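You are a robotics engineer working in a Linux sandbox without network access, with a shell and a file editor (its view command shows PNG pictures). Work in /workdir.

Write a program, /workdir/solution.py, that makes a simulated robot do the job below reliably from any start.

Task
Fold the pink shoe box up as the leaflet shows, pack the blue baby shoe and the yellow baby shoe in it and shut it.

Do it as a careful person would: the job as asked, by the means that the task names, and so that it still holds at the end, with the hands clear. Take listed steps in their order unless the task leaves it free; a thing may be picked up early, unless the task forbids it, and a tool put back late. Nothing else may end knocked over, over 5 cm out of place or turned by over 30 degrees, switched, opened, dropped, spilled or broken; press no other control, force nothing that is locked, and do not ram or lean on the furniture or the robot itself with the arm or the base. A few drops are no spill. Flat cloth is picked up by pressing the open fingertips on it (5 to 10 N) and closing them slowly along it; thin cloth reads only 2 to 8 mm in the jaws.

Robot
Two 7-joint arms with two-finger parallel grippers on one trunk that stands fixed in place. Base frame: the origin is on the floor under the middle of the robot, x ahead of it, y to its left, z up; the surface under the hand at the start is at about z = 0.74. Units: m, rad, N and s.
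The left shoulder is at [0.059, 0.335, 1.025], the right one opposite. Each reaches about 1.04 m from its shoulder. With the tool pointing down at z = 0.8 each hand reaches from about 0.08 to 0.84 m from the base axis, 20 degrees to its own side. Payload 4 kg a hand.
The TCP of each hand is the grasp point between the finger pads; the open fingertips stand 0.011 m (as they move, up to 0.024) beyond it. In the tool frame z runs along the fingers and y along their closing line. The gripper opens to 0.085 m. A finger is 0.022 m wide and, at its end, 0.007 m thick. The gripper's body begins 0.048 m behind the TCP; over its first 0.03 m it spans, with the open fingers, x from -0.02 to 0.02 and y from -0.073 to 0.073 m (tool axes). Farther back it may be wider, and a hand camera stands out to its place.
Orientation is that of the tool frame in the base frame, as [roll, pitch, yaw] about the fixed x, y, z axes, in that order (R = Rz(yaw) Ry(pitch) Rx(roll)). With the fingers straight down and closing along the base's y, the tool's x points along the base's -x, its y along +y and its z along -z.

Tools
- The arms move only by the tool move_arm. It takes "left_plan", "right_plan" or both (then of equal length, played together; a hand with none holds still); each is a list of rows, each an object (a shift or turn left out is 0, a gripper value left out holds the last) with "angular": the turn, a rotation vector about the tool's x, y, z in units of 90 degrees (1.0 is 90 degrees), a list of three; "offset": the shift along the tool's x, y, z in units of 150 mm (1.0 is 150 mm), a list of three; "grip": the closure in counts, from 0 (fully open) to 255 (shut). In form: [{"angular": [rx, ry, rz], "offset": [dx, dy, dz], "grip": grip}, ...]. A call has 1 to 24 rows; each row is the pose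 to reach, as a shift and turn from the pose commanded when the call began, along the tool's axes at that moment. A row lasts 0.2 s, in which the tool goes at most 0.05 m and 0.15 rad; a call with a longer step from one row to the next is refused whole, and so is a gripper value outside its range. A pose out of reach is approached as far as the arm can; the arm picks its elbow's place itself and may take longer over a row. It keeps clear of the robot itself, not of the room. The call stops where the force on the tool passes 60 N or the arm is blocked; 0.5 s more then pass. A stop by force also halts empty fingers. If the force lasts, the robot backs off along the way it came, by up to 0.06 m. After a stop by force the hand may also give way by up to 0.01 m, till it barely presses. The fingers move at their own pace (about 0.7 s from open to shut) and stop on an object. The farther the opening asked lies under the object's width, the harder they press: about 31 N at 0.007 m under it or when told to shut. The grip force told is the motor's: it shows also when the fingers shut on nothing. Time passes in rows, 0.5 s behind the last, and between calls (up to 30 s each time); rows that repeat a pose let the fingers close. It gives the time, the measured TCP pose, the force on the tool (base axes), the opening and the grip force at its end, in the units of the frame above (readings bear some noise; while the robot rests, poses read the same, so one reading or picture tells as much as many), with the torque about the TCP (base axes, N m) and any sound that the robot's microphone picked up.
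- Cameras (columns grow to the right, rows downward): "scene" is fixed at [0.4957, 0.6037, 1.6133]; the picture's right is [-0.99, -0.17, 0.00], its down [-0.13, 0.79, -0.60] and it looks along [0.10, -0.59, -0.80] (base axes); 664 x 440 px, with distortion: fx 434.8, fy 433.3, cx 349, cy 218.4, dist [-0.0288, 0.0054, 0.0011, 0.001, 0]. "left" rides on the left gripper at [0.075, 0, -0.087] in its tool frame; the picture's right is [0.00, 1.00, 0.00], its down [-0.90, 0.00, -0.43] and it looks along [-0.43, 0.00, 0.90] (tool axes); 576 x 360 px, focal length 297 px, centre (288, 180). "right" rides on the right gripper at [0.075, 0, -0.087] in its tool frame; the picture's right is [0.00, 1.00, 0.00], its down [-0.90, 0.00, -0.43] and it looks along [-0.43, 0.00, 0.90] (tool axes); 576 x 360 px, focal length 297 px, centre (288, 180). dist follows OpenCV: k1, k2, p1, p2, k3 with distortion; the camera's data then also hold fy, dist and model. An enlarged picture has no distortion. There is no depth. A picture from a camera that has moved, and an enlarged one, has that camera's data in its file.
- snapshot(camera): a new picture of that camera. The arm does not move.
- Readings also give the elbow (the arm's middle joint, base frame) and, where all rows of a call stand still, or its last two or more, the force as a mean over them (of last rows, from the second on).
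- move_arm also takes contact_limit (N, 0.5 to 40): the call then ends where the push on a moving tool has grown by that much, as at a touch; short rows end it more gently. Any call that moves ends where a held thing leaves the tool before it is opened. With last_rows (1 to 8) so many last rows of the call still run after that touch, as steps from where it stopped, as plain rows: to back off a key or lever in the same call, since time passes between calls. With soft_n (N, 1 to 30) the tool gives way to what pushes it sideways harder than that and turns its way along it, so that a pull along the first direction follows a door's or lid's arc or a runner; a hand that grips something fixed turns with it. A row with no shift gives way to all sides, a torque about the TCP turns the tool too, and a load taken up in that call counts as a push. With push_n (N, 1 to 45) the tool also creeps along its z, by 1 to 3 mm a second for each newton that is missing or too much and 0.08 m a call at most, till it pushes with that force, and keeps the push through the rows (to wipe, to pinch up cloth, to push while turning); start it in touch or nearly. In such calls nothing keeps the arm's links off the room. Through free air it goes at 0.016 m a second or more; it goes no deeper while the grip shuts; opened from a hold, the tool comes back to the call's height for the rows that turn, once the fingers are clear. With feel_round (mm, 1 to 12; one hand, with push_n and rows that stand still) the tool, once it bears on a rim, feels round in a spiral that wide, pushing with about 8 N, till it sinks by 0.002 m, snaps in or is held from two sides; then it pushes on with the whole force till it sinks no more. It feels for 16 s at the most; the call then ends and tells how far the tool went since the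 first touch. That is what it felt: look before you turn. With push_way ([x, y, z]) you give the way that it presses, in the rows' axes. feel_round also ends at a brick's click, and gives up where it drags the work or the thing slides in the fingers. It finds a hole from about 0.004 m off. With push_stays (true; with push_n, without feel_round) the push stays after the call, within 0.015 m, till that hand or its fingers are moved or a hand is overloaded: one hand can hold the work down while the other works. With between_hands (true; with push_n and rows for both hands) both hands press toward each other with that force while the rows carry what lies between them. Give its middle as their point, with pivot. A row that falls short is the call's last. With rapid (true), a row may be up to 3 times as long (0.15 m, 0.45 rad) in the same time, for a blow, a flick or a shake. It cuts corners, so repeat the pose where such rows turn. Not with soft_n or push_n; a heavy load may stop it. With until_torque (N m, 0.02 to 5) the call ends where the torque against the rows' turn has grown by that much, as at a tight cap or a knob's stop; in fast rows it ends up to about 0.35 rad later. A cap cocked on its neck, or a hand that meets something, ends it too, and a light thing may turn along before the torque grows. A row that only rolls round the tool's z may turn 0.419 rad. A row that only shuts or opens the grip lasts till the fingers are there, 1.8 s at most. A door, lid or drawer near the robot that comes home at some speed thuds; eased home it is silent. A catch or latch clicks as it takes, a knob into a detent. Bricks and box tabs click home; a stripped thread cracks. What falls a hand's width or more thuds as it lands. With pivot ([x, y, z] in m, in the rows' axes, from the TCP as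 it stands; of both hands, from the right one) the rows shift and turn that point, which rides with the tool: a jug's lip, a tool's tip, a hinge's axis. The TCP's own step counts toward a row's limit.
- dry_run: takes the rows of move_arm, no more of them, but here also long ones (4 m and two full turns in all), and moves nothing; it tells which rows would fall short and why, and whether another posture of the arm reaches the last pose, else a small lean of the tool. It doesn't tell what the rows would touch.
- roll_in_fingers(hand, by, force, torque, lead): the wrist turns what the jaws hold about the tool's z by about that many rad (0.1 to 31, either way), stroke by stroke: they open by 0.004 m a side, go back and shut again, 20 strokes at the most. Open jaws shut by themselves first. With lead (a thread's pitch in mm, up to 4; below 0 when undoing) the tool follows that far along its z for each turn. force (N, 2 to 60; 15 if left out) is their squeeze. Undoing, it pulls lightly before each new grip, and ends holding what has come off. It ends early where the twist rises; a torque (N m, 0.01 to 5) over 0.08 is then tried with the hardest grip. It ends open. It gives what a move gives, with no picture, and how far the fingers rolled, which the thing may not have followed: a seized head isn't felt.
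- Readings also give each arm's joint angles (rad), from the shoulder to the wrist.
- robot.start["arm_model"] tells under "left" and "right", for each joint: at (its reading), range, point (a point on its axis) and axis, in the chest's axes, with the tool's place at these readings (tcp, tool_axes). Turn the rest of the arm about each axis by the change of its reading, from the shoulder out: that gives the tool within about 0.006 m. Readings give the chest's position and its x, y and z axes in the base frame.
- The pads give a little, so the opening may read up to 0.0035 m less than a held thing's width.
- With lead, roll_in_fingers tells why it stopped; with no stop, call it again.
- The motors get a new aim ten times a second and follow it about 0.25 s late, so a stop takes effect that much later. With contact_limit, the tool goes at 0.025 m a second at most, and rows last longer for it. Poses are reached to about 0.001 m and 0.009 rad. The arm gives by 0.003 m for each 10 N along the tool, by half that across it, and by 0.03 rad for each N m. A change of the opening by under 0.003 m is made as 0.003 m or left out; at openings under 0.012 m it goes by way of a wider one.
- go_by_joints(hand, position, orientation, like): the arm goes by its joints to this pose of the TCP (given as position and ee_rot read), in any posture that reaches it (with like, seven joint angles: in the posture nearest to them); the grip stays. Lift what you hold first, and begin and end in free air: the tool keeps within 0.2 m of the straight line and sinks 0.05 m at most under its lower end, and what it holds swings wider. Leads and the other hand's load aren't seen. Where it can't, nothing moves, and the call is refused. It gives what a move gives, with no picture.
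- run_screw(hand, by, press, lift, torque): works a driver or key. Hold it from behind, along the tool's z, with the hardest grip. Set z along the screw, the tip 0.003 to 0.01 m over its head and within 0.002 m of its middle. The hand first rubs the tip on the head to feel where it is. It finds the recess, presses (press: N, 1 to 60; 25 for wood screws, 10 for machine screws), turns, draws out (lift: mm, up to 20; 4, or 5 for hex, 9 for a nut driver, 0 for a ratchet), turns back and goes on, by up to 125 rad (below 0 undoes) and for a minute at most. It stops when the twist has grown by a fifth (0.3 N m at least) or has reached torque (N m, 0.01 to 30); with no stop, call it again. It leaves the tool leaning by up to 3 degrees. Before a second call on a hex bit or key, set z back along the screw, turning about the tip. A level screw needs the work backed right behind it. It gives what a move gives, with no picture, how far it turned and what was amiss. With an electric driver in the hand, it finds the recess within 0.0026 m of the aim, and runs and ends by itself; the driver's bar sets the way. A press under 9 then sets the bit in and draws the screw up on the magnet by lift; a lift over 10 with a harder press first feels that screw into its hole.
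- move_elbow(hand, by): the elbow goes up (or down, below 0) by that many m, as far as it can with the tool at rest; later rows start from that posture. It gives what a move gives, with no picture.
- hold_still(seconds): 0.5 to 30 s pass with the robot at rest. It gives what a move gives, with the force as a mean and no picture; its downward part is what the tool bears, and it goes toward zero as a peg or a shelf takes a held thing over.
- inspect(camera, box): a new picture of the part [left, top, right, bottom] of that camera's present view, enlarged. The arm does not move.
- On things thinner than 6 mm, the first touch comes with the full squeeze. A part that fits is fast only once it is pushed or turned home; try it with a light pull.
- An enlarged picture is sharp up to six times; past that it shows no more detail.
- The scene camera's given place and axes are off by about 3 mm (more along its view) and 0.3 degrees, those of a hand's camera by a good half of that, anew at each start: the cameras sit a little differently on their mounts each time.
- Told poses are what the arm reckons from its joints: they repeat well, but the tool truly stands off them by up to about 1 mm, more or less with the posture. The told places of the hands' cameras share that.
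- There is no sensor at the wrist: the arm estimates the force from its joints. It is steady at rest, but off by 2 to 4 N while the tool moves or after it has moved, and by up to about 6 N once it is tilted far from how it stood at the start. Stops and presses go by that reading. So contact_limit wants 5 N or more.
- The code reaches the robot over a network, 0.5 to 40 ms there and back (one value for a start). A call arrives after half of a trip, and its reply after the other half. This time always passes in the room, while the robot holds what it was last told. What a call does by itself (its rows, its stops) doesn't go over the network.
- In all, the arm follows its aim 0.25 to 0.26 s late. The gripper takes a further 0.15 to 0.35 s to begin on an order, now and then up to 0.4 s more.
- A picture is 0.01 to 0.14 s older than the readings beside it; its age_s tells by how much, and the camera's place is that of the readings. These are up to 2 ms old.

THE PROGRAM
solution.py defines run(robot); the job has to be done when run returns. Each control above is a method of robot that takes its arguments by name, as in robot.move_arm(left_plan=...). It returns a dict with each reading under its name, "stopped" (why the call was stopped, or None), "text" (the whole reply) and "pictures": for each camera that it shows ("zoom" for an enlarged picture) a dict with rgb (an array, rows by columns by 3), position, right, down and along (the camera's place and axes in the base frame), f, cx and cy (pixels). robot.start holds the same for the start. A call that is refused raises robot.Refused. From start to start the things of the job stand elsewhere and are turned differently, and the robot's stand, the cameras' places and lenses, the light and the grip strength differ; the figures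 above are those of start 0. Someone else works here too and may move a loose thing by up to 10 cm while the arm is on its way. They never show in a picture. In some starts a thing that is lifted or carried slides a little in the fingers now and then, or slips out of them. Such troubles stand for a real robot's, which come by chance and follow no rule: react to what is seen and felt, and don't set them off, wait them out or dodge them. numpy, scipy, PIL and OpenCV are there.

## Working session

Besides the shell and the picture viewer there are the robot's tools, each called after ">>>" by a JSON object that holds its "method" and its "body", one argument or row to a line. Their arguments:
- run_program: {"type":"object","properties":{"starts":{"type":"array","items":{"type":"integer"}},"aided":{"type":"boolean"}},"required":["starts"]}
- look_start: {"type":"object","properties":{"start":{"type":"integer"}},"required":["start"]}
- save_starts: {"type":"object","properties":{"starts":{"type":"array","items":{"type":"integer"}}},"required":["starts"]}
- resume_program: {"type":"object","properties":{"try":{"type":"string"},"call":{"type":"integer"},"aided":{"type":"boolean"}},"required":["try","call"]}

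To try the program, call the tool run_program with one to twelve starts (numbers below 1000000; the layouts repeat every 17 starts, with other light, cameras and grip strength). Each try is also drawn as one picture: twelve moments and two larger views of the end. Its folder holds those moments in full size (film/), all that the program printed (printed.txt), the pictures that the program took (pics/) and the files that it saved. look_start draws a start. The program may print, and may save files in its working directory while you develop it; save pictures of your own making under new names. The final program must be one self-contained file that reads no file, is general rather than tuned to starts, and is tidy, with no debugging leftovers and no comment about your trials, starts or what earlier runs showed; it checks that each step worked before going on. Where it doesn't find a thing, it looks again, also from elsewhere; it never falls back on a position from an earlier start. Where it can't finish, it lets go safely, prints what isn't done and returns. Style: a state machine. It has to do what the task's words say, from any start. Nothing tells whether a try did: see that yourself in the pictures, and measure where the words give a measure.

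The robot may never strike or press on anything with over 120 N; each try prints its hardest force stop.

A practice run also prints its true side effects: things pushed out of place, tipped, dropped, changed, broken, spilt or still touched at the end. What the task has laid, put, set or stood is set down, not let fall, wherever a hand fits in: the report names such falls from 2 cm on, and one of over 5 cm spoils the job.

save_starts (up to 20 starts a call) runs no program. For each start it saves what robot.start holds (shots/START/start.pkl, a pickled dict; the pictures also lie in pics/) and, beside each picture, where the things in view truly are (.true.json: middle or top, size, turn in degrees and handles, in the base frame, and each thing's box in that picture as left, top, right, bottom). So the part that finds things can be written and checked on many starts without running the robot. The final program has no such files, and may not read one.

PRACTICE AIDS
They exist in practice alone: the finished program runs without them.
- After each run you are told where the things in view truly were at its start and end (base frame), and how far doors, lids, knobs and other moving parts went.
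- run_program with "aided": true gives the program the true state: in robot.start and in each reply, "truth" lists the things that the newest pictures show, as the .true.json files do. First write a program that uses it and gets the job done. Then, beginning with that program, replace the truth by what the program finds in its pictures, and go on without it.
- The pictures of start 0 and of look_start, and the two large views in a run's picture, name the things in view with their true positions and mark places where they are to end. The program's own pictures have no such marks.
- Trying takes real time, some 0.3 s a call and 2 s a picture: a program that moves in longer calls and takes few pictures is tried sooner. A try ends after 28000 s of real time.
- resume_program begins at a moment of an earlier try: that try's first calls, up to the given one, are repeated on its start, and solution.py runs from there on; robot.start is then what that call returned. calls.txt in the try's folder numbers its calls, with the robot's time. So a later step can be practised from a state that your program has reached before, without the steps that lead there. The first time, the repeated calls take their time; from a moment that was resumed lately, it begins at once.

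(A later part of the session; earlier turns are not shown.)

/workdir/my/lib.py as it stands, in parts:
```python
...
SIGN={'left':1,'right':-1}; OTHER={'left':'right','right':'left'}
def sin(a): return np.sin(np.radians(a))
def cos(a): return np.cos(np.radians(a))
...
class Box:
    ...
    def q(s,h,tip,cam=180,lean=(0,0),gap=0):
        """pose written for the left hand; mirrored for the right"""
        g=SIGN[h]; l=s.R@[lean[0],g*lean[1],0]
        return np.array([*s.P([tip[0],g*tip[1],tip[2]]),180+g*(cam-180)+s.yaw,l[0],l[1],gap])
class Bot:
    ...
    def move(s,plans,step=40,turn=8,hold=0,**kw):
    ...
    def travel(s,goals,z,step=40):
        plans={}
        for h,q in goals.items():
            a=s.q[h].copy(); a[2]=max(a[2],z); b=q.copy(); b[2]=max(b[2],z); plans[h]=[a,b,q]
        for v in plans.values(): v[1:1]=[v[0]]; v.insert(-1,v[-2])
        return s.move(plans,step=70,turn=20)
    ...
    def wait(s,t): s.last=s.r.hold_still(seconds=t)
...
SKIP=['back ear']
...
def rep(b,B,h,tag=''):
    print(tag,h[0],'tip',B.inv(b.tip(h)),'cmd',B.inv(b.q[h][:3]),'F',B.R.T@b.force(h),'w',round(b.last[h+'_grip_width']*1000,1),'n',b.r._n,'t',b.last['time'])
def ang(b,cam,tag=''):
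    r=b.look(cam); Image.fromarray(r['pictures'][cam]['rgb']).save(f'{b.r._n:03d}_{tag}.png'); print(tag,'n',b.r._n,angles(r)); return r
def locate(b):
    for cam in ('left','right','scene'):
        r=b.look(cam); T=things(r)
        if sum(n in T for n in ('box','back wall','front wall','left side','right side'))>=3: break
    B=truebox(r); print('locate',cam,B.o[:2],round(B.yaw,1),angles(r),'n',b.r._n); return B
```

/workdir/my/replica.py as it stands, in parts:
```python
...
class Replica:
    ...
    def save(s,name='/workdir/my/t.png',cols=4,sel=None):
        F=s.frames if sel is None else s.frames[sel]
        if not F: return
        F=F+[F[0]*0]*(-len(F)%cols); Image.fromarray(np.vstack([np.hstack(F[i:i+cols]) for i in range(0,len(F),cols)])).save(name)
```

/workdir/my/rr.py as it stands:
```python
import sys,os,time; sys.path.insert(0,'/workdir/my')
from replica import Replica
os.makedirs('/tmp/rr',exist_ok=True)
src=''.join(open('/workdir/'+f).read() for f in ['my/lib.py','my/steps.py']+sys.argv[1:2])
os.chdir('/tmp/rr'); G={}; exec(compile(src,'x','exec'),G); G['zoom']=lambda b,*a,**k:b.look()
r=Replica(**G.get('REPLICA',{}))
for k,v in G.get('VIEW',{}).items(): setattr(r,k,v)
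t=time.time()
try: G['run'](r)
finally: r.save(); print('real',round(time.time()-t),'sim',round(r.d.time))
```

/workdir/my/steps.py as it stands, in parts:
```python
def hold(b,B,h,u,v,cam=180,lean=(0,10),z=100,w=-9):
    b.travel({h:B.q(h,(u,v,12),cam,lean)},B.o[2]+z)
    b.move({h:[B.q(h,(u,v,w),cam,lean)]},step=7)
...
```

```bash
cd /workdir && ls runs/026_start0 runs/026_start15 && cat runs/026_start0/printed.txt | cut -c1-260 && tail -20 runs/026_start0/calls.txt
```

```text
runs/026_start0:
060_hook.png
063_up.png
071_pinch.png
075_press.png
077_press.png
079_pinch.png
calls.txt
film
film.png
log.txt
pics
printed.txt
solution.py

runs/026_start15:
060_hook.png
063_up.png
071_pinch.png
075_press.png
077_press.png
079_pinch.png
calls.txt
film
film.png
log.txt
pics
printed.txt
solution.py
[545.  -53.9 740. ] 38.68800141247069
squeeze l tip [ -0.8 160.3   0.3] cmd [ -0.  156.6  -0.3] F [-0.6  7.6  1.1] w 70.8 n 3 t 5.2
squeeze r tip [   0.  -160.6    0.6] cmd [   0.  -156.6   -0.3] F [ 0.1 -4.3  1.4] w 70.3 n 3 t 5.2
locate left [388.6 -20.4] 0.3  | box [0.389, -0.02, 0.742] -90.0 tilt 0 n 5
goal [385. -20. 740.]
over l tip [-26.   69.5  22.7] cmd [-25.   67.5  19.4] F [-1.2  9.5  6.5] w 0.0 n 13 t 32.4
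over r tip [-24.7 -70.1  22.2] cmd [-25.  -67.5  19.4] F [-0.  -4.6  6.7] w 0.0 n 22 t 56.4
locate left [389.  -19.4] -0.5 Lback_ear=-12 Lfront_ear=-12 Lside=85 Rback_ear=-12 Rfront_ear=-12 Rside=85 | box [0.389, -0.019, 0.741] -91.0 tilt 0 n 25
ear r tip [-31.6 -74.4  22.4] cmd [-31.7 -74.4  21.9] F [-0.   0.7 -0.6] w 7.6 n 31 t 76.1
ear r tip [ 31.7 -74.3  21.9] cmd [ 31.7 -74.4  21.9] F [ 1.3  1.4 -0.9] w 8.1 n 35 t 89.3
locate left [390.  -19.4] -0.5 Lback_ear=-12 Lfront_ear=-12 Lside=85 Rback_ear=84 Rfront_ear=83 Rside=83 | box [0.39, -0.019, 0.742] -91.0 tilt 0 n 38
ear l tip [-31.5  73.8  21.9] cmd [-31.7  74.4  21.9] F [-1.1 -1.1  0. ] w 7.6 n 44 t 110.9
ear l tip [32.6 73.7 22.3] cmd [31.7 74.4 21.9] F [ 0.7 -1.4 -1.7] w 7.6 n 48 t 124.3
locate left [391.  -19.2] -0.6 Lfront_ear=83 Lside=83 Rfront_ear=83 Rside=83 | box [0.391, -0.019, 0.742] -91.0 tilt 0 n 51
hook l tip [-132.2   31.1   68.8] cmd [-130.5   32.    68.5] F [-5.3 -0.6  0.3] w 0.0 n 59 t 147.4
hook n 60 front_wall=19 inner_wall=20 wall_top=54 | box [0.394, -0.017, 0.741] -92.0 tilt 0
up l tip [-46.   31.   58.4] cmd [-47.9  32.   55.5] F [-1.1 -0.3  5.9] w 0.0 n 62 t 152.2
up n 63 front_wall=74 inner_wall=19 wall_top=84 | box [0.394, -0.017, 0.741] -92.0 tilt 0
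down l tip [-63.2  31.3  48.2] cmd [-70.5  32.   39. ] F [ 6.9  1.8 14.4] w 52.9 n 66 t 159.1
   TEXT 67 ['stopped in row 5 (left hand): the held thing left the tool; the commanded pose is now the measured one']
down l tip [-63.4  31.   26.5] cmd [-64.   32.   26.4] F [ 4.3 -2.8 -0.5] w 27.7 n 68 t 162.6
down l tip [-66.7  31.3  22. ] cmd [-67.9  32.   21.1] F [ 5.7 -2.9  1.9] w 16.0 n 69 t 163.5
pinch l tip [-68.7  31.6  21.7] cmd [-69.  32.  19.] F [ 3.6 -1.9  6.1] w 9.5 n 70 t 165.0
pinch n 71 front_wall=90 inner_wall=110 wall_top=70 | box [0.393, -0.017, 0.741] -91.0 tilt 0
   TEXT 74 ['heard: click, click']
press r tip [-67.3 -62.   60.4] cmd [-69. -62.  52.] F [ 0.3 -2.2 28.5] w 0.0 n 74 t 171.7
press n 75 front_wall=90 inner_wall=89 wall_top=90 | box [0.391, -0.018, 0.741] -91.0 tilt 0
press r tip [-66.8 -61.8  59.2] cmd [-69. -62.  44.] F [ 1.1 -4.9 50.1] w 0.0 n 76 t 172.9
press n 77 front_wall=90 inner_wall=85 wall_top=94 | box [0.391, -0.018, 0.742] -91.0 tilt 0
pinch l tip [-70.5  35.4  21. ] cmd [-70.  35.  21.] F [ 1.8 -1.9  1.6] w 9.5 n 78 t 174.8
pinch n 79 front_wall=90 inner_wall=86 wall_top=95 | box [0.391, -0.017, 0.742] -91.0 tilt 0
locate left [389.  -20.2] -0.7 front_wall=90 inner_wall=85 | box [0.389, -0.02, 0.742] -91.0 tilt 0 n 82
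over l tip [218.4  66.4  11. ] cmd [218.   67.4   9.4] F [0.8 0.4 1.5] w 0.0 n 90 t 204.1
locate left [390.  -18.8] -1.3 front_wall=90 inner_wall=85 Llid_wing=95 | box [0.39, -0.019, 0.742] -91.0 tilt 0 n 93
over r tip [219.  -65.9  10.2] cmd [218.  -67.4   9.4] F [2.  1.3 3.6] w 0.0 n 101 t 231.2
locate left [390.8 -20.2] -0.8 front_wall=90 inner_wall=85 Llid_wing=95 Rlid_wing=96 | box [0.391, -0.02, 0.742] -91.0 tilt 0 n 104
84 186.7 s move_arm
85 189.2 s move_arm
86 193.1 s move_arm
87 195.8 s move_arm
88 198.5 s move_arm
89 204.1 s hold_still
90 206.1 s move_arm
91 209.3 s move_arm
92 209.3 s snapshot
93 211.6 s move_arm
94 213.3 s move_arm
95 214.4 s move_arm
96 216.3 s move_arm
97 220.3 s move_arm
98 223.0 s move_arm
99 225.7 s move_arm
100 231.2 s hold_still
101 233.2 s move_arm
102 235.6 s move_arm
103 235.6 s snapshot
```

View /workdir/my/leaf.png

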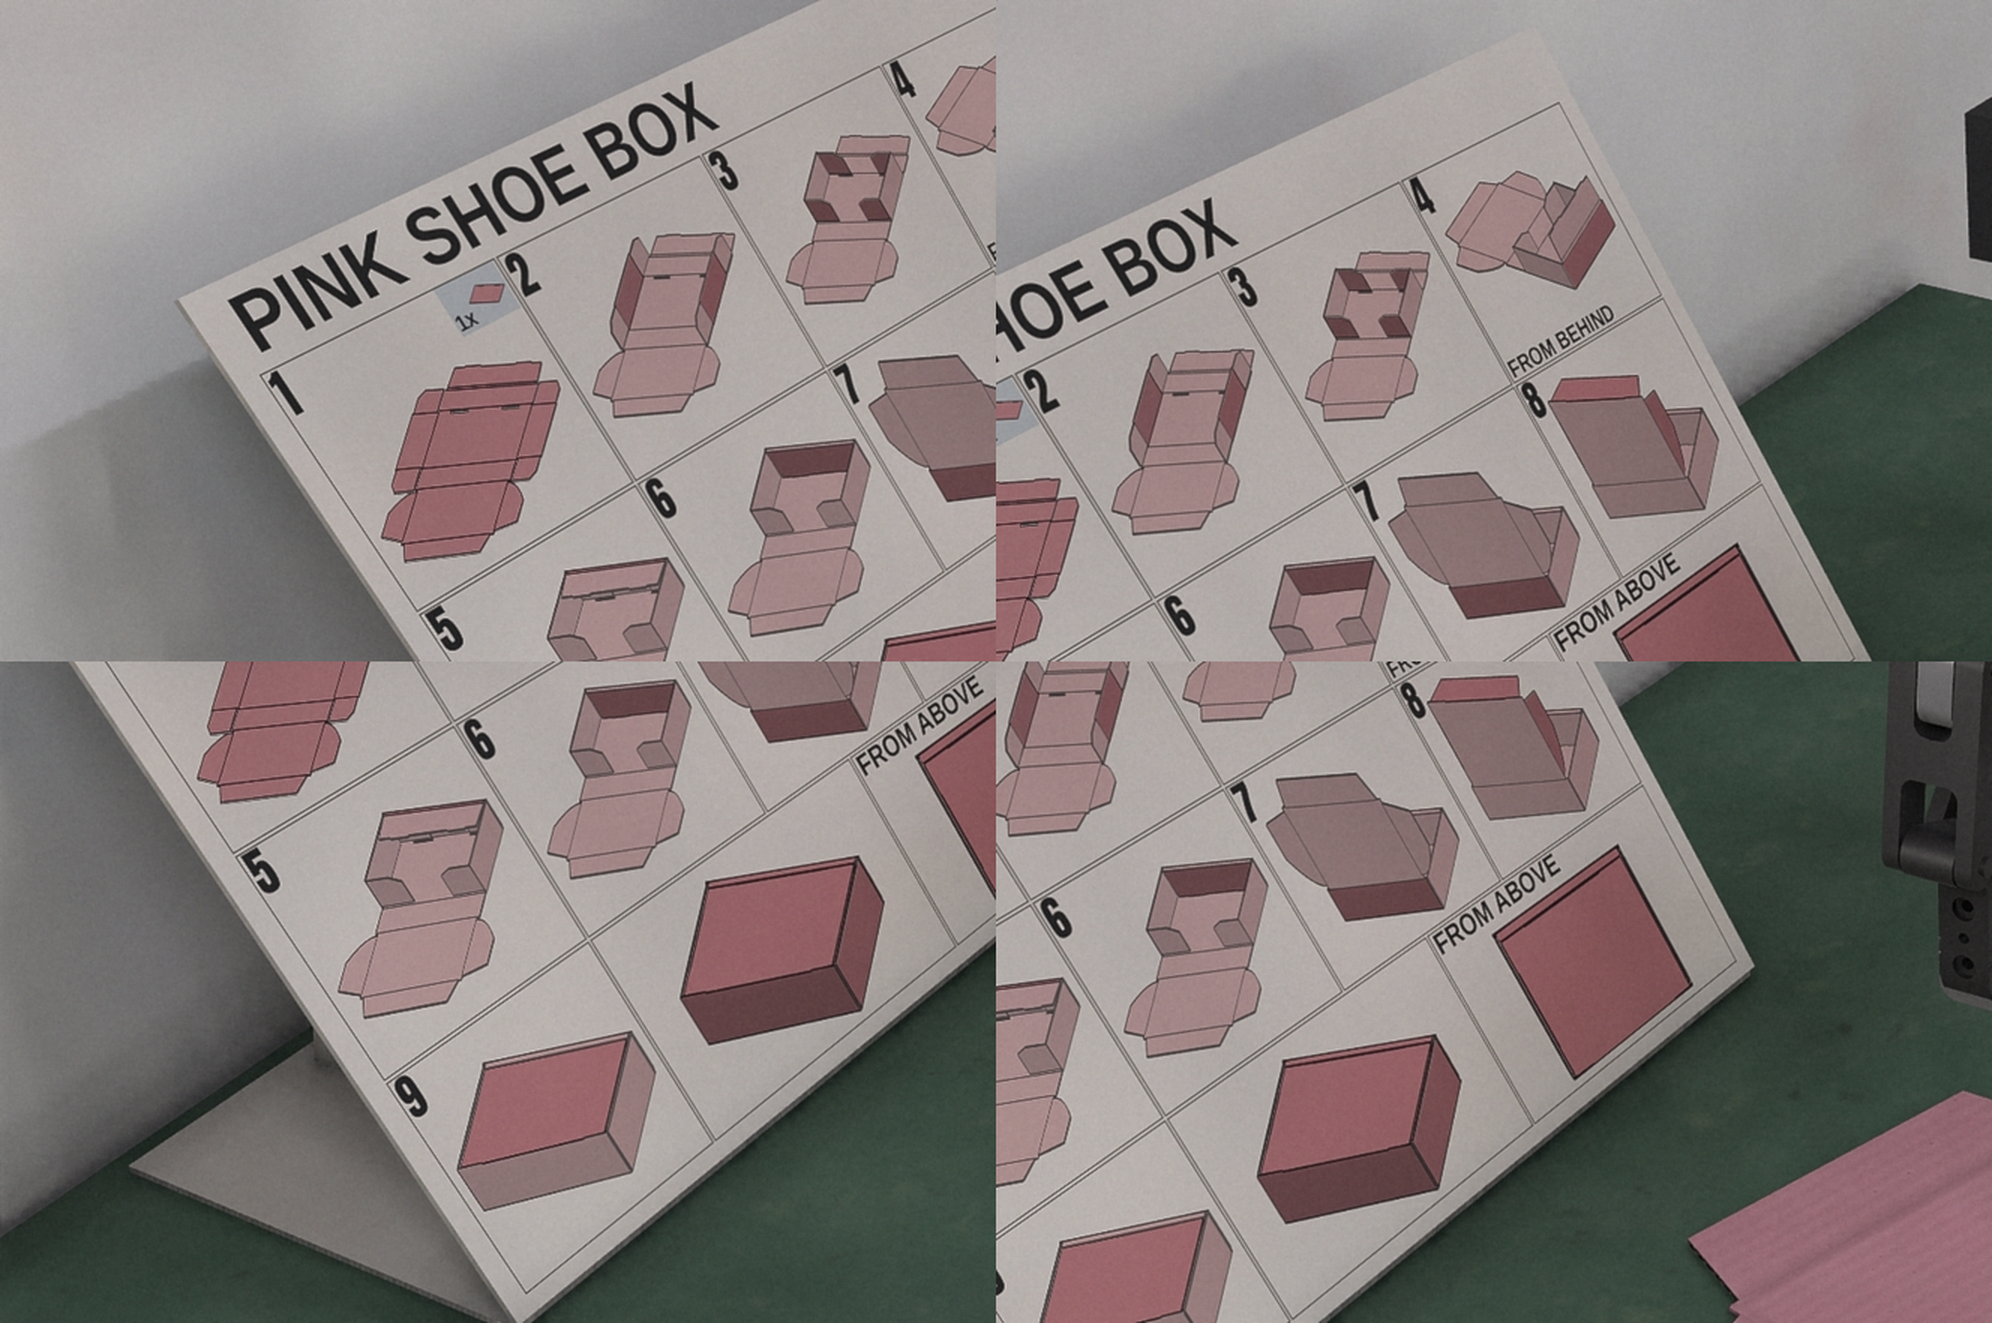

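```bash
cd /workdir && cat my/tile.py; tail -12 runs/026_start15/printed.txt | cut -c1-220; grep -n "press\|pinch" runs/026_start15/printed.txt | cut -c1-200; ls runs/026_start0/film runs/026_start0/pics | head -60; python3 - <<'E'
from PIL import Image
import numpy as np
ims=[Image.open(f'runs/026_start{s}/{n}.png') for s in (0,15) for n in ('071_pinch','075_press','079_pinch')]
A=[np.array(i) for i in ims]
Image.fromarray(np.vstack([np.hstack(A[:3]),np.hstack(A[3:])])).save('my/t.png')
E
```

```text
import sys
from PIL import Image, ImageDraw
out=sys.argv[1]; cols=int(sys.argv[2]); fs=sys.argv[3:]
ims=[Image.open(f).convert('RGB') for f in fs]
w=max(i.width for i in ims); h=max(i.height for i in ims)
W=Image.new('RGB',(w*cols,h*((len(ims)+cols-1)//cols)))
for k,im in enumerate(ims):
    ImageDraw.Draw(im).text((3,3),fs[k].split('/')[-1],fill=(255,255,0))
    W.paste(im,((k%cols)*w,(k//cols)*h))
W.save(out)
pinch n 71 front_wall=90 inner_wall=111 wall_top=69 | box [0.39, 0.019, 0.741] -91.0 tilt 0
press r tip [-67.9 -60.8  62. ] cmd [-69. -62.  52.] F [-2.  -5.1 29.1] w 0.0 n 74 t 170.6
press n 75 front_wall=90 inner_wall=108 wall_top=70 | box [0.389, 0.023, 0.741] -90.0 tilt 0
press r tip [-67.5 -60.6  61.7] cmd [-69. -62.  44.] F [-4.2 -7.7 46.3] w 0.0 n 76 t 171.9
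press n 77 front_wall=90 inner_wall=109 wall_top=69 | box [0.389, 0.023, 0.741] -90.0 tilt 0
pinch l tip [-70.8  34.9  21. ] cmd [-70.  35.  21.] F [ 3.2 -0.6  1. ] w 10.4 n 78 t 173.8
pinch n 79 front_wall=90 inner_wall=109 wall_top=69 | box [0.389, 0.023, 0.741] -90.0 tilt 0
locate left [387.9  21.3] 0.7 inner_wall=104 wall_top=74 | box [0.388, 0.021, 0.742] -89.0 tilt 0 n 82
over l tip [217.4  66.8  10.1] cmd [218.   67.4   9.4] F [-0.3 -2.6  4.3] w 0.0 n 90 t 203.5
locate left [388.9  22.7] 0.1 inner_wall=104 Llid_wing=96 wall_top=74 | box [0.389, 0.023, 0.742] -90.0 tilt 0 n 93
over r tip [217.6 -66.9   9.9] cmd [218.  -67.4   9.4] F [ 1.8 -1.7  3.9] w 0.0 n 101 t 230.8
locate left [390.3  21.2] 0.8 inner_wall=105 Llid_wing=96 Rlid_wing=96 wall_top=74 | box [0.39, 0.021, 0.742] -89.0 tilt 0 n 104
23:pinch l tip [-69.8  31.6  20.2] cmd [-69.  32.  19.] F [1.6 0.8 1.6] w 9.2 n 70 t 163.5
24:pinch n 71 front_wall=90 inner_wall=111 wall_top=69 | box [0.39, 0.019, 0.741] -91.0 tilt 0
25:press r tip [-67.9 -60.8  62. ] cmd [-69. -62.  52.] F [-2.  -5.1 29.1] w 0.0 n 74 t 170.6
26:press n 75 front_wall=90 inner_wall=108 wall_top=70 | box [0.389, 0.023, 0.741] -90.0 tilt 0
27:press r tip [-67.5 -60.6  61.7] cmd [-69. -62.  44.] F [-4.2 -7.7 46.3] w 0.0 n 76 t 171.9
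28:press n 77 front_wall=90 inner_wall=109 wall_top=69 | box [0.389, 0.023, 0.741] -90.0 tilt 0
29:pinch l tip [-70.8  34.9  21. ] cmd [-70.  35.  21.] F [ 3.2 -0.6  1. ] w 10.4 n 78 t 173.8
30:pinch n 79 front_wall=90 inner_wall=109 wall_top=69 | box [0.389, 0.023, 0.741] -90.0 tilt 0
runs/026_start0/film:
00_0s.png
01_21s.png
02_32s.png
03_51s.png
04_72s.png
05_92s.png
06_107s.png
07_127s.png
08_155s.png
09_186s.png
10_206s.png
11_236s.png

runs/026_start0/pics:
000_left.json
000_left.png
000_right.json
000_right.png
000_scene.json
000_scene.png
005_left.json
005_left.png
033_left.json
033_left.png
051_left.json
051_left.png
069_left.json
069_left.png
080_right.json
080_right.png
083_right.json
083_right.png
093_right.json
093_right.png
097_left.json
097_left.png
099_left.json
099_left.png
102_left.json
102_left.png
105_left.json
105_left.png
119_left.json
119_left.png
132_left.json
132_left.png
```

View /workdir/my/t.png

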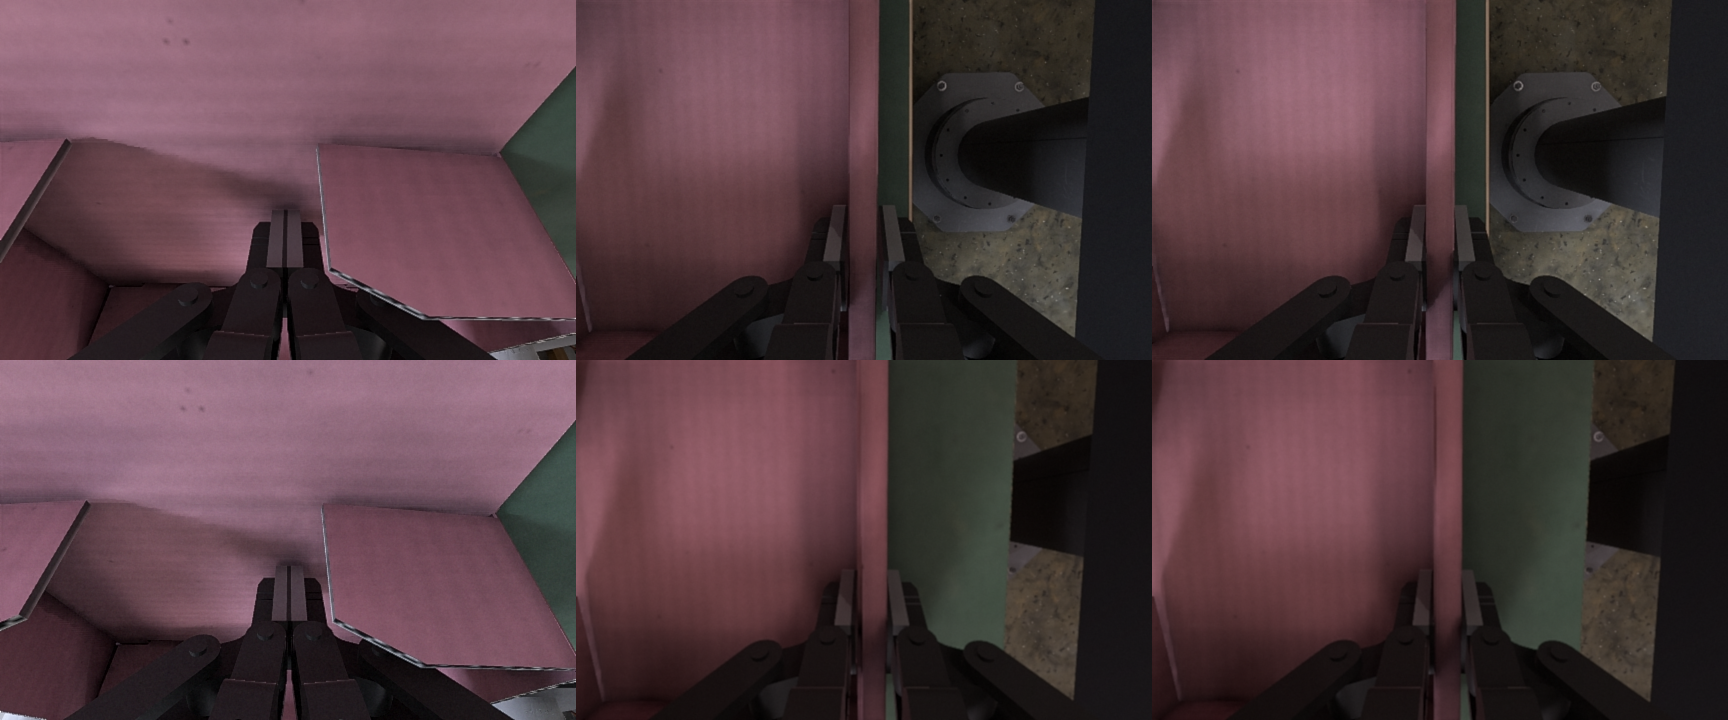

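```bash
cd /workdir && cat >> my/steps.py <<'E'
def flap(b,B,h,v=55,top=174,dwell=6):
    hinge=265.1; width=44.5
    def edge(u,w): return B.q(h,(hinge+u+10.6,v,w),180)
    def at(th,r,off): return edge(r*cos(th)+off*sin(th),1.5+r*sin(th)-off*cos(th))
    r=width-9
    b.travel({h:edge(width+8,10)},B.o[2]+100)
    b.move({h:[edge(width+8,-0.5),edge(r,-0.5)]+[at(th,r,1.5-2*min(1,th/10)+0.3) for th in range(5,61,5)]},step=6)
    def hook(th): return edge(width*cos(th)+1.5*sin(th)-2,1.5+width*sin(th)-12)
    b.move({h:[at(55,width+4.5,4),edge(width+6,25),edge(width+6,8),edge(width-4,8)]+[hook(th) for th in (35,50,65,80)]},step=10)
    over=[at(th,33,1.5) for th in list(range(95,top-5,12))+[top]]
    b.move({h:over},step=10)
    b.wait(dwell); rep(b,B,h,'over')
    b.move({h:over[-2::-2]+[at(80,33,6),edge(16,80)]},step=25)
def lidpt(a,psi,s,n=0):
    # point s along the lid from its hinge and n toward its inner side; a: back wall angle, psi: lid direction
    return np.array([74.1+53*cos(a)+s*cos(psi)-n*sin(psi),1.5+53*sin(a)+s*sin(psi)+n*cos(psi)])
def raise_back(b,B,h,top=87):
    def at(a,gap,back=0):
        psi=a*70/87; p=lidpt(a,psi,82+back*sin(20),14+back*cos(20))
        return B.q(h,(p[0],90,p[1]),180,(20-psi,0),gap)
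    b.travel({h:at(0,36,45)},B.o[2]+100)
    b.move({h:[at(0,36)]+[at(0,0)]*5},step=15); rep(b,B,h,'wing')
    b.move({h:[at(a,0) for a in np.linspace(0,top,13)]},step=25); rep(b,B,h,'raised')
    b.wait(4); ang(b,OTHER[h],'raised')
    b.move({h:[at(a,0) for a in np.linspace(top,52,5)]+[at(52,36)]*4+[at(52,36,60)]},step=25)
def close_lid(b,B,h,v=30):
    o=OTHER[h]
    def pinch(gap,back=0): return B.q(o,(-70.6,58+back*sin(35),27+back*cos(35)),270,(0,35),gap)
    def face(p): return B.q(h,(p[0]+10.6,v,p[1]),180)
    def corner(a,psi): return face(lidpt(a,psi,138,-1.5)+[-2,-25])
    def push(a,psi,s=105): return face(lidpt(a,psi,s,-1.5))
    b.travel({o:pinch(34,50),h:face(lidpt(35,30,138)+[10,-10])},B.o[2]+210)
    b.move({o:[pinch(34)]+[pinch(0)]*5},step=15); rep(b,B,o,'pinch')
    b.move({h:[corner(a,a-4) for a in (40,50,60,70,80,88)]+[push(90,p,113) for p in (95,105,115,125,135)]},step=15)
    rep(b,B,h,'half'); rep(b,B,o,'half'); ang(b,o,'half')
    def stop(w,u=-75.6-13): return B.q(o,(u,58+(w-27)*0.7,w),270,(0,35),0)
    b.move({o:[pinch(30)]*4+[pinch(30,50),stop(68,-105),stop(68,-105),stop(25,-105),stop(25)]},step=20)
    for p in (150,160,170,176,182):
        b.move({h:[push(90,p,113)]},step=6); rep(b,B,h,f'lid{p}'); ang(b,o,f'lid{p}')
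    b.wait(5)
    b.move({h:[push(90,170,113),push(90,150,113)]},step=6); ang(b,o,'free')
E
cat > my/e7.py <<'E'
REPLICA=dict(o=(390,-20),yaw=0,sets={'side':88,'ear':88,'front wall':90,'wall top':90,'inner wall':90,'wing':95})
VIEW=dict(views=[(270,12)],centre=(100,0,90),scale=0.85,every=4)
def run(robot):
    b=Bot(robot); B=locate(b); SKIP.clear(); SKIP.extend(['front ear'])
    if B.o[1]>0:
        h='left'
        b.travel({h:B.q(h,(-66,20,75),270)},860)
        for w in (54,50,46):
            b.move({h:[B.q(h,(-66,20,w),270)]},step=5,hold=1); rep(b,B,h,'press'); ang(b,h,'press')
            if 'click' in b.last['text']: break
        b.travel({k:B.q(k,(100,160,150),250) for k in SIGN},860); B=locate(b)
    h='left' if B.o[1]>0 else 'right'; o=OTHER[h]
    b.travel({h:B.q(h,(300,55,100),180),o:B.q(o,(150,45,100),180,(0,12))},840)
    hold(b,B,o,150,45,180,(0,12))
    flap(b,B,h)
    b.travel({h:B.q(h,(212,100,120),180),o:B.q(o,(-10,40,100),180,(0,15))},840); B=locate(b)
    hold(b,B,o,-10,40,180,(0,15))
    raise_back(b,B,h)
    b.travel({k:B.q(k,(0,160,200),250) for k in SIGN},940); B=locate(b)
    close_lid(b,B,h)
    b.travel({k:B.q(k,(0,160,200),250) for k in SIGN},940); b.wait(5); B=locate(b)
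E
python3 my/rr.py my/e7.py 2>&1 | cut -c1-250
```

```text
   [click]
locate left [390. -20.] 0.0 front_wall=90 inner_wall=90 Lfront_ear=88 Llid_wing=95 Lside=88 Rfront_ear=88 Rlid_wing=95 Rside=88 wall_top=90 | box [0.39, -0.02, 0.742] -90.0 tilt 0 n 1
over r tip [243.  -55.    6.4] cmd [243.  -55.    6.4] F [-0.  0. -0.] w 0 n 9 t 22.3
locate left [386.9 -15.6] -1.7 front_wall=90 inner_wall=90 Lback_ear=88 Llid_wing=95 Lside=90 lid_flap=11 Rback_ear=88 Rlid_wing=95 Rside=90 wall_top=90 | box [0.387, -0.016, 0.741] -91.7 tilt 0 n 12
     . 13 Louterp>left side:0
     . 14 Louterp>left side:32
     . 15 Louterp>left side:28
     . 16 Louterp>left side:24
wing r tip [209.  -89.9  15.2] cmd [209.1 -90.   15.5] F [-0.1  0.1 -0.5] w 2.6 n 16 t 32.9
     . 17 Louterp>left side:21 Rinnerp>right lid wing:15
raised r tip [ 93.1 -89.6 134.8] cmd [ 91.8 -90.  136.3] F [ 1.6  0.5 -3.2] w 2.6 n 17 t 36.0
     . 18 Louterp>left side:16 Rpadp>right lid wing:35 Rpadm>right lid wing:35 Rinnerp>right lid wing:6
raised n 19 back_wall=72 front_wall=90 inner_wall=90 Lback_ear=89 Llid_wing=95 Lside=89 lid=4 lid_flap=11 Rback_ear=89 Rlid_wing=89 Rside=90 wall_top=90 | box [0.385, -0.009, 0.741] -93.1 tilt 0
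     . 20 Louterp>left side:12 Rinnerp>right lid wing:5 Rpadm>right lid wing:36
     . 21 Louterp>left side:6
locate left [385.7  -7.9] -2.5 back_wall=37 front_wall=90 inner_wall=90 Lback_ear=88 Llid_wing=95 Lside=90 lid_flap=11 Rback_ear=88 Rlid_wing=95 Rside=90 wall_top=90 | box [0.386, -0.008, 0.741] -92.5 tilt 0 n 22
     . 24 Linnerm>left side:16
pinch l tip [-70.6  60.5  31.5] cmd [-70.6  58.   27. ] F [-0.   3.4 10.8] w 9.3 n 24 t 50.6
     . 25 Linnerm>left side:11 Lknuckm>left side:5
     . 26 Linnerm>left side:10 Lknuckm>left side:5
half r tip [  5.9 -30.  135.5] cmd [  5.9 -30.  135.5] F [-0.  0.  0.] w 0 n 26 t 56.8
half l tip [-70.5  58.9  31. ] cmd [-70.6  58.   27. ] F [0.  1.2 9.7] w 9.3 n 26 t 56.8
half n 27 back_wall=28 front_wall=90 inner_wall=90 Lback_ear=88 Llid_wing=95 Lside=91 lid_flap=11 Rback_ear=88 Rlid_wing=95 Rside=90 wall_top=90 | box [0.387, -0.01, 0.741] -92.3 tilt 0
     . 28 Linnerm>left side:10 Lknuckm>left side:8 Louterm>front wall:5
     . 29 Louterm>front wall:0
lid150 r tip [-12.4 -30.  112.3] cmd [-12.4 -30.  112.3] F [-0.  0.  0.] w 0 n 29 t 61.6
lid150 n 30 back_wall=28 front_wall=90 inner_wall=90 Lback_ear=88 Llid_wing=95 Lside=90 lid_flap=11 Rback_ear=88 Rlid_wing=95 Rside=90 wall_top=90 | box [0.401, -0.015, 0.741] -94.5 tilt 0
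     . 31 Louterm>front wall:0
lid160 r tip [-21.  -30.   94.6] cmd [-21.  -30.   94.6] F [-0.  0.  0.] w 0 n 31 t 62.9
lid160 n 32 back_wall=28 front_wall=90 inner_wall=90 Lback_ear=88 Llid_wing=95 Lside=90 lid_flap=11 Rback_ear=88 Rlid_wing=95 Rside=90 wall_top=90 | box [0.401, -0.015, 0.741] -94.5 tilt 0
     . 33 Louterm>front wall:0
lid170 r tip [-26.3 -30.   75.6] cmd [-26.3 -30.   75.6] F [-0.  0.  0.] w 0 n 33 t 64.2
lid170 n 34 back_wall=28 front_wall=90 inner_wall=90 Lback_ear=88 Llid_wing=95 Lside=90 lid_flap=11 Rback_ear=88 Rlid_wing=95 Rside=90 wall_top=90 | box [0.401, -0.015, 0.741] -94.6 tilt 0
     . 35 Louterm>front wall:0
lid176 r tip [-27.9 -30.   63.9] cmd [-27.9 -30.   63.9] F [-0.  0.  0.] w 0 n 35 t 65.1
lid176 n 36 back_wall=28 front_wall=90 inner_wall=90 Lback_ear=88 Llid_wing=95 Lside=90 lid_flap=11 Rback_ear=88 Rlid_wing=95 Rside=90 wall_top=90 | box [0.401, -0.015, 0.741] -94.6 tilt 0
     . 37 Louterm>front wall:0
lid182 r tip [-28.3 -30.   52.1] cmd [-28.3 -30.   52.1] F [-0.  0.  0.] w 0 n 37 t 66.0
lid182 n 38 back_wall=28 front_wall=90 inner_wall=90 Lback_ear=88 Llid_wing=95 Lside=90 lid_flap=11 Rback_ear=88 Rlid_wing=95 Rside=90 wall_top=90 | box [0.401, -0.015, 0.741] -94.6 tilt 0
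     . 39 Louterm>front wall:0
     . 40 Louterm>front wall:0
free n 41 back_wall=28 front_wall=90 inner_wall=90 Lback_ear=88 Llid_wing=95 Lside=90 lid_flap=11 Rback_ear=88 Rlid_wing=95 Rside=90 wall_top=90 | box [0.401, -0.015, 0.741] -94.6 tilt 0
locate left [400.8 -15. ] -4.6 back_wall=28 front_wall=90 inner_wall=90 Lback_ear=88 Llid_wing=95 Lside=90 lid_flap=11 Rback_ear=88 Rlid_wing=95 Rside=90 wall_top=90 | box [0.401, -0.015, 0.741] -94.6 tilt 0 n 44
real 9 sim 81
```

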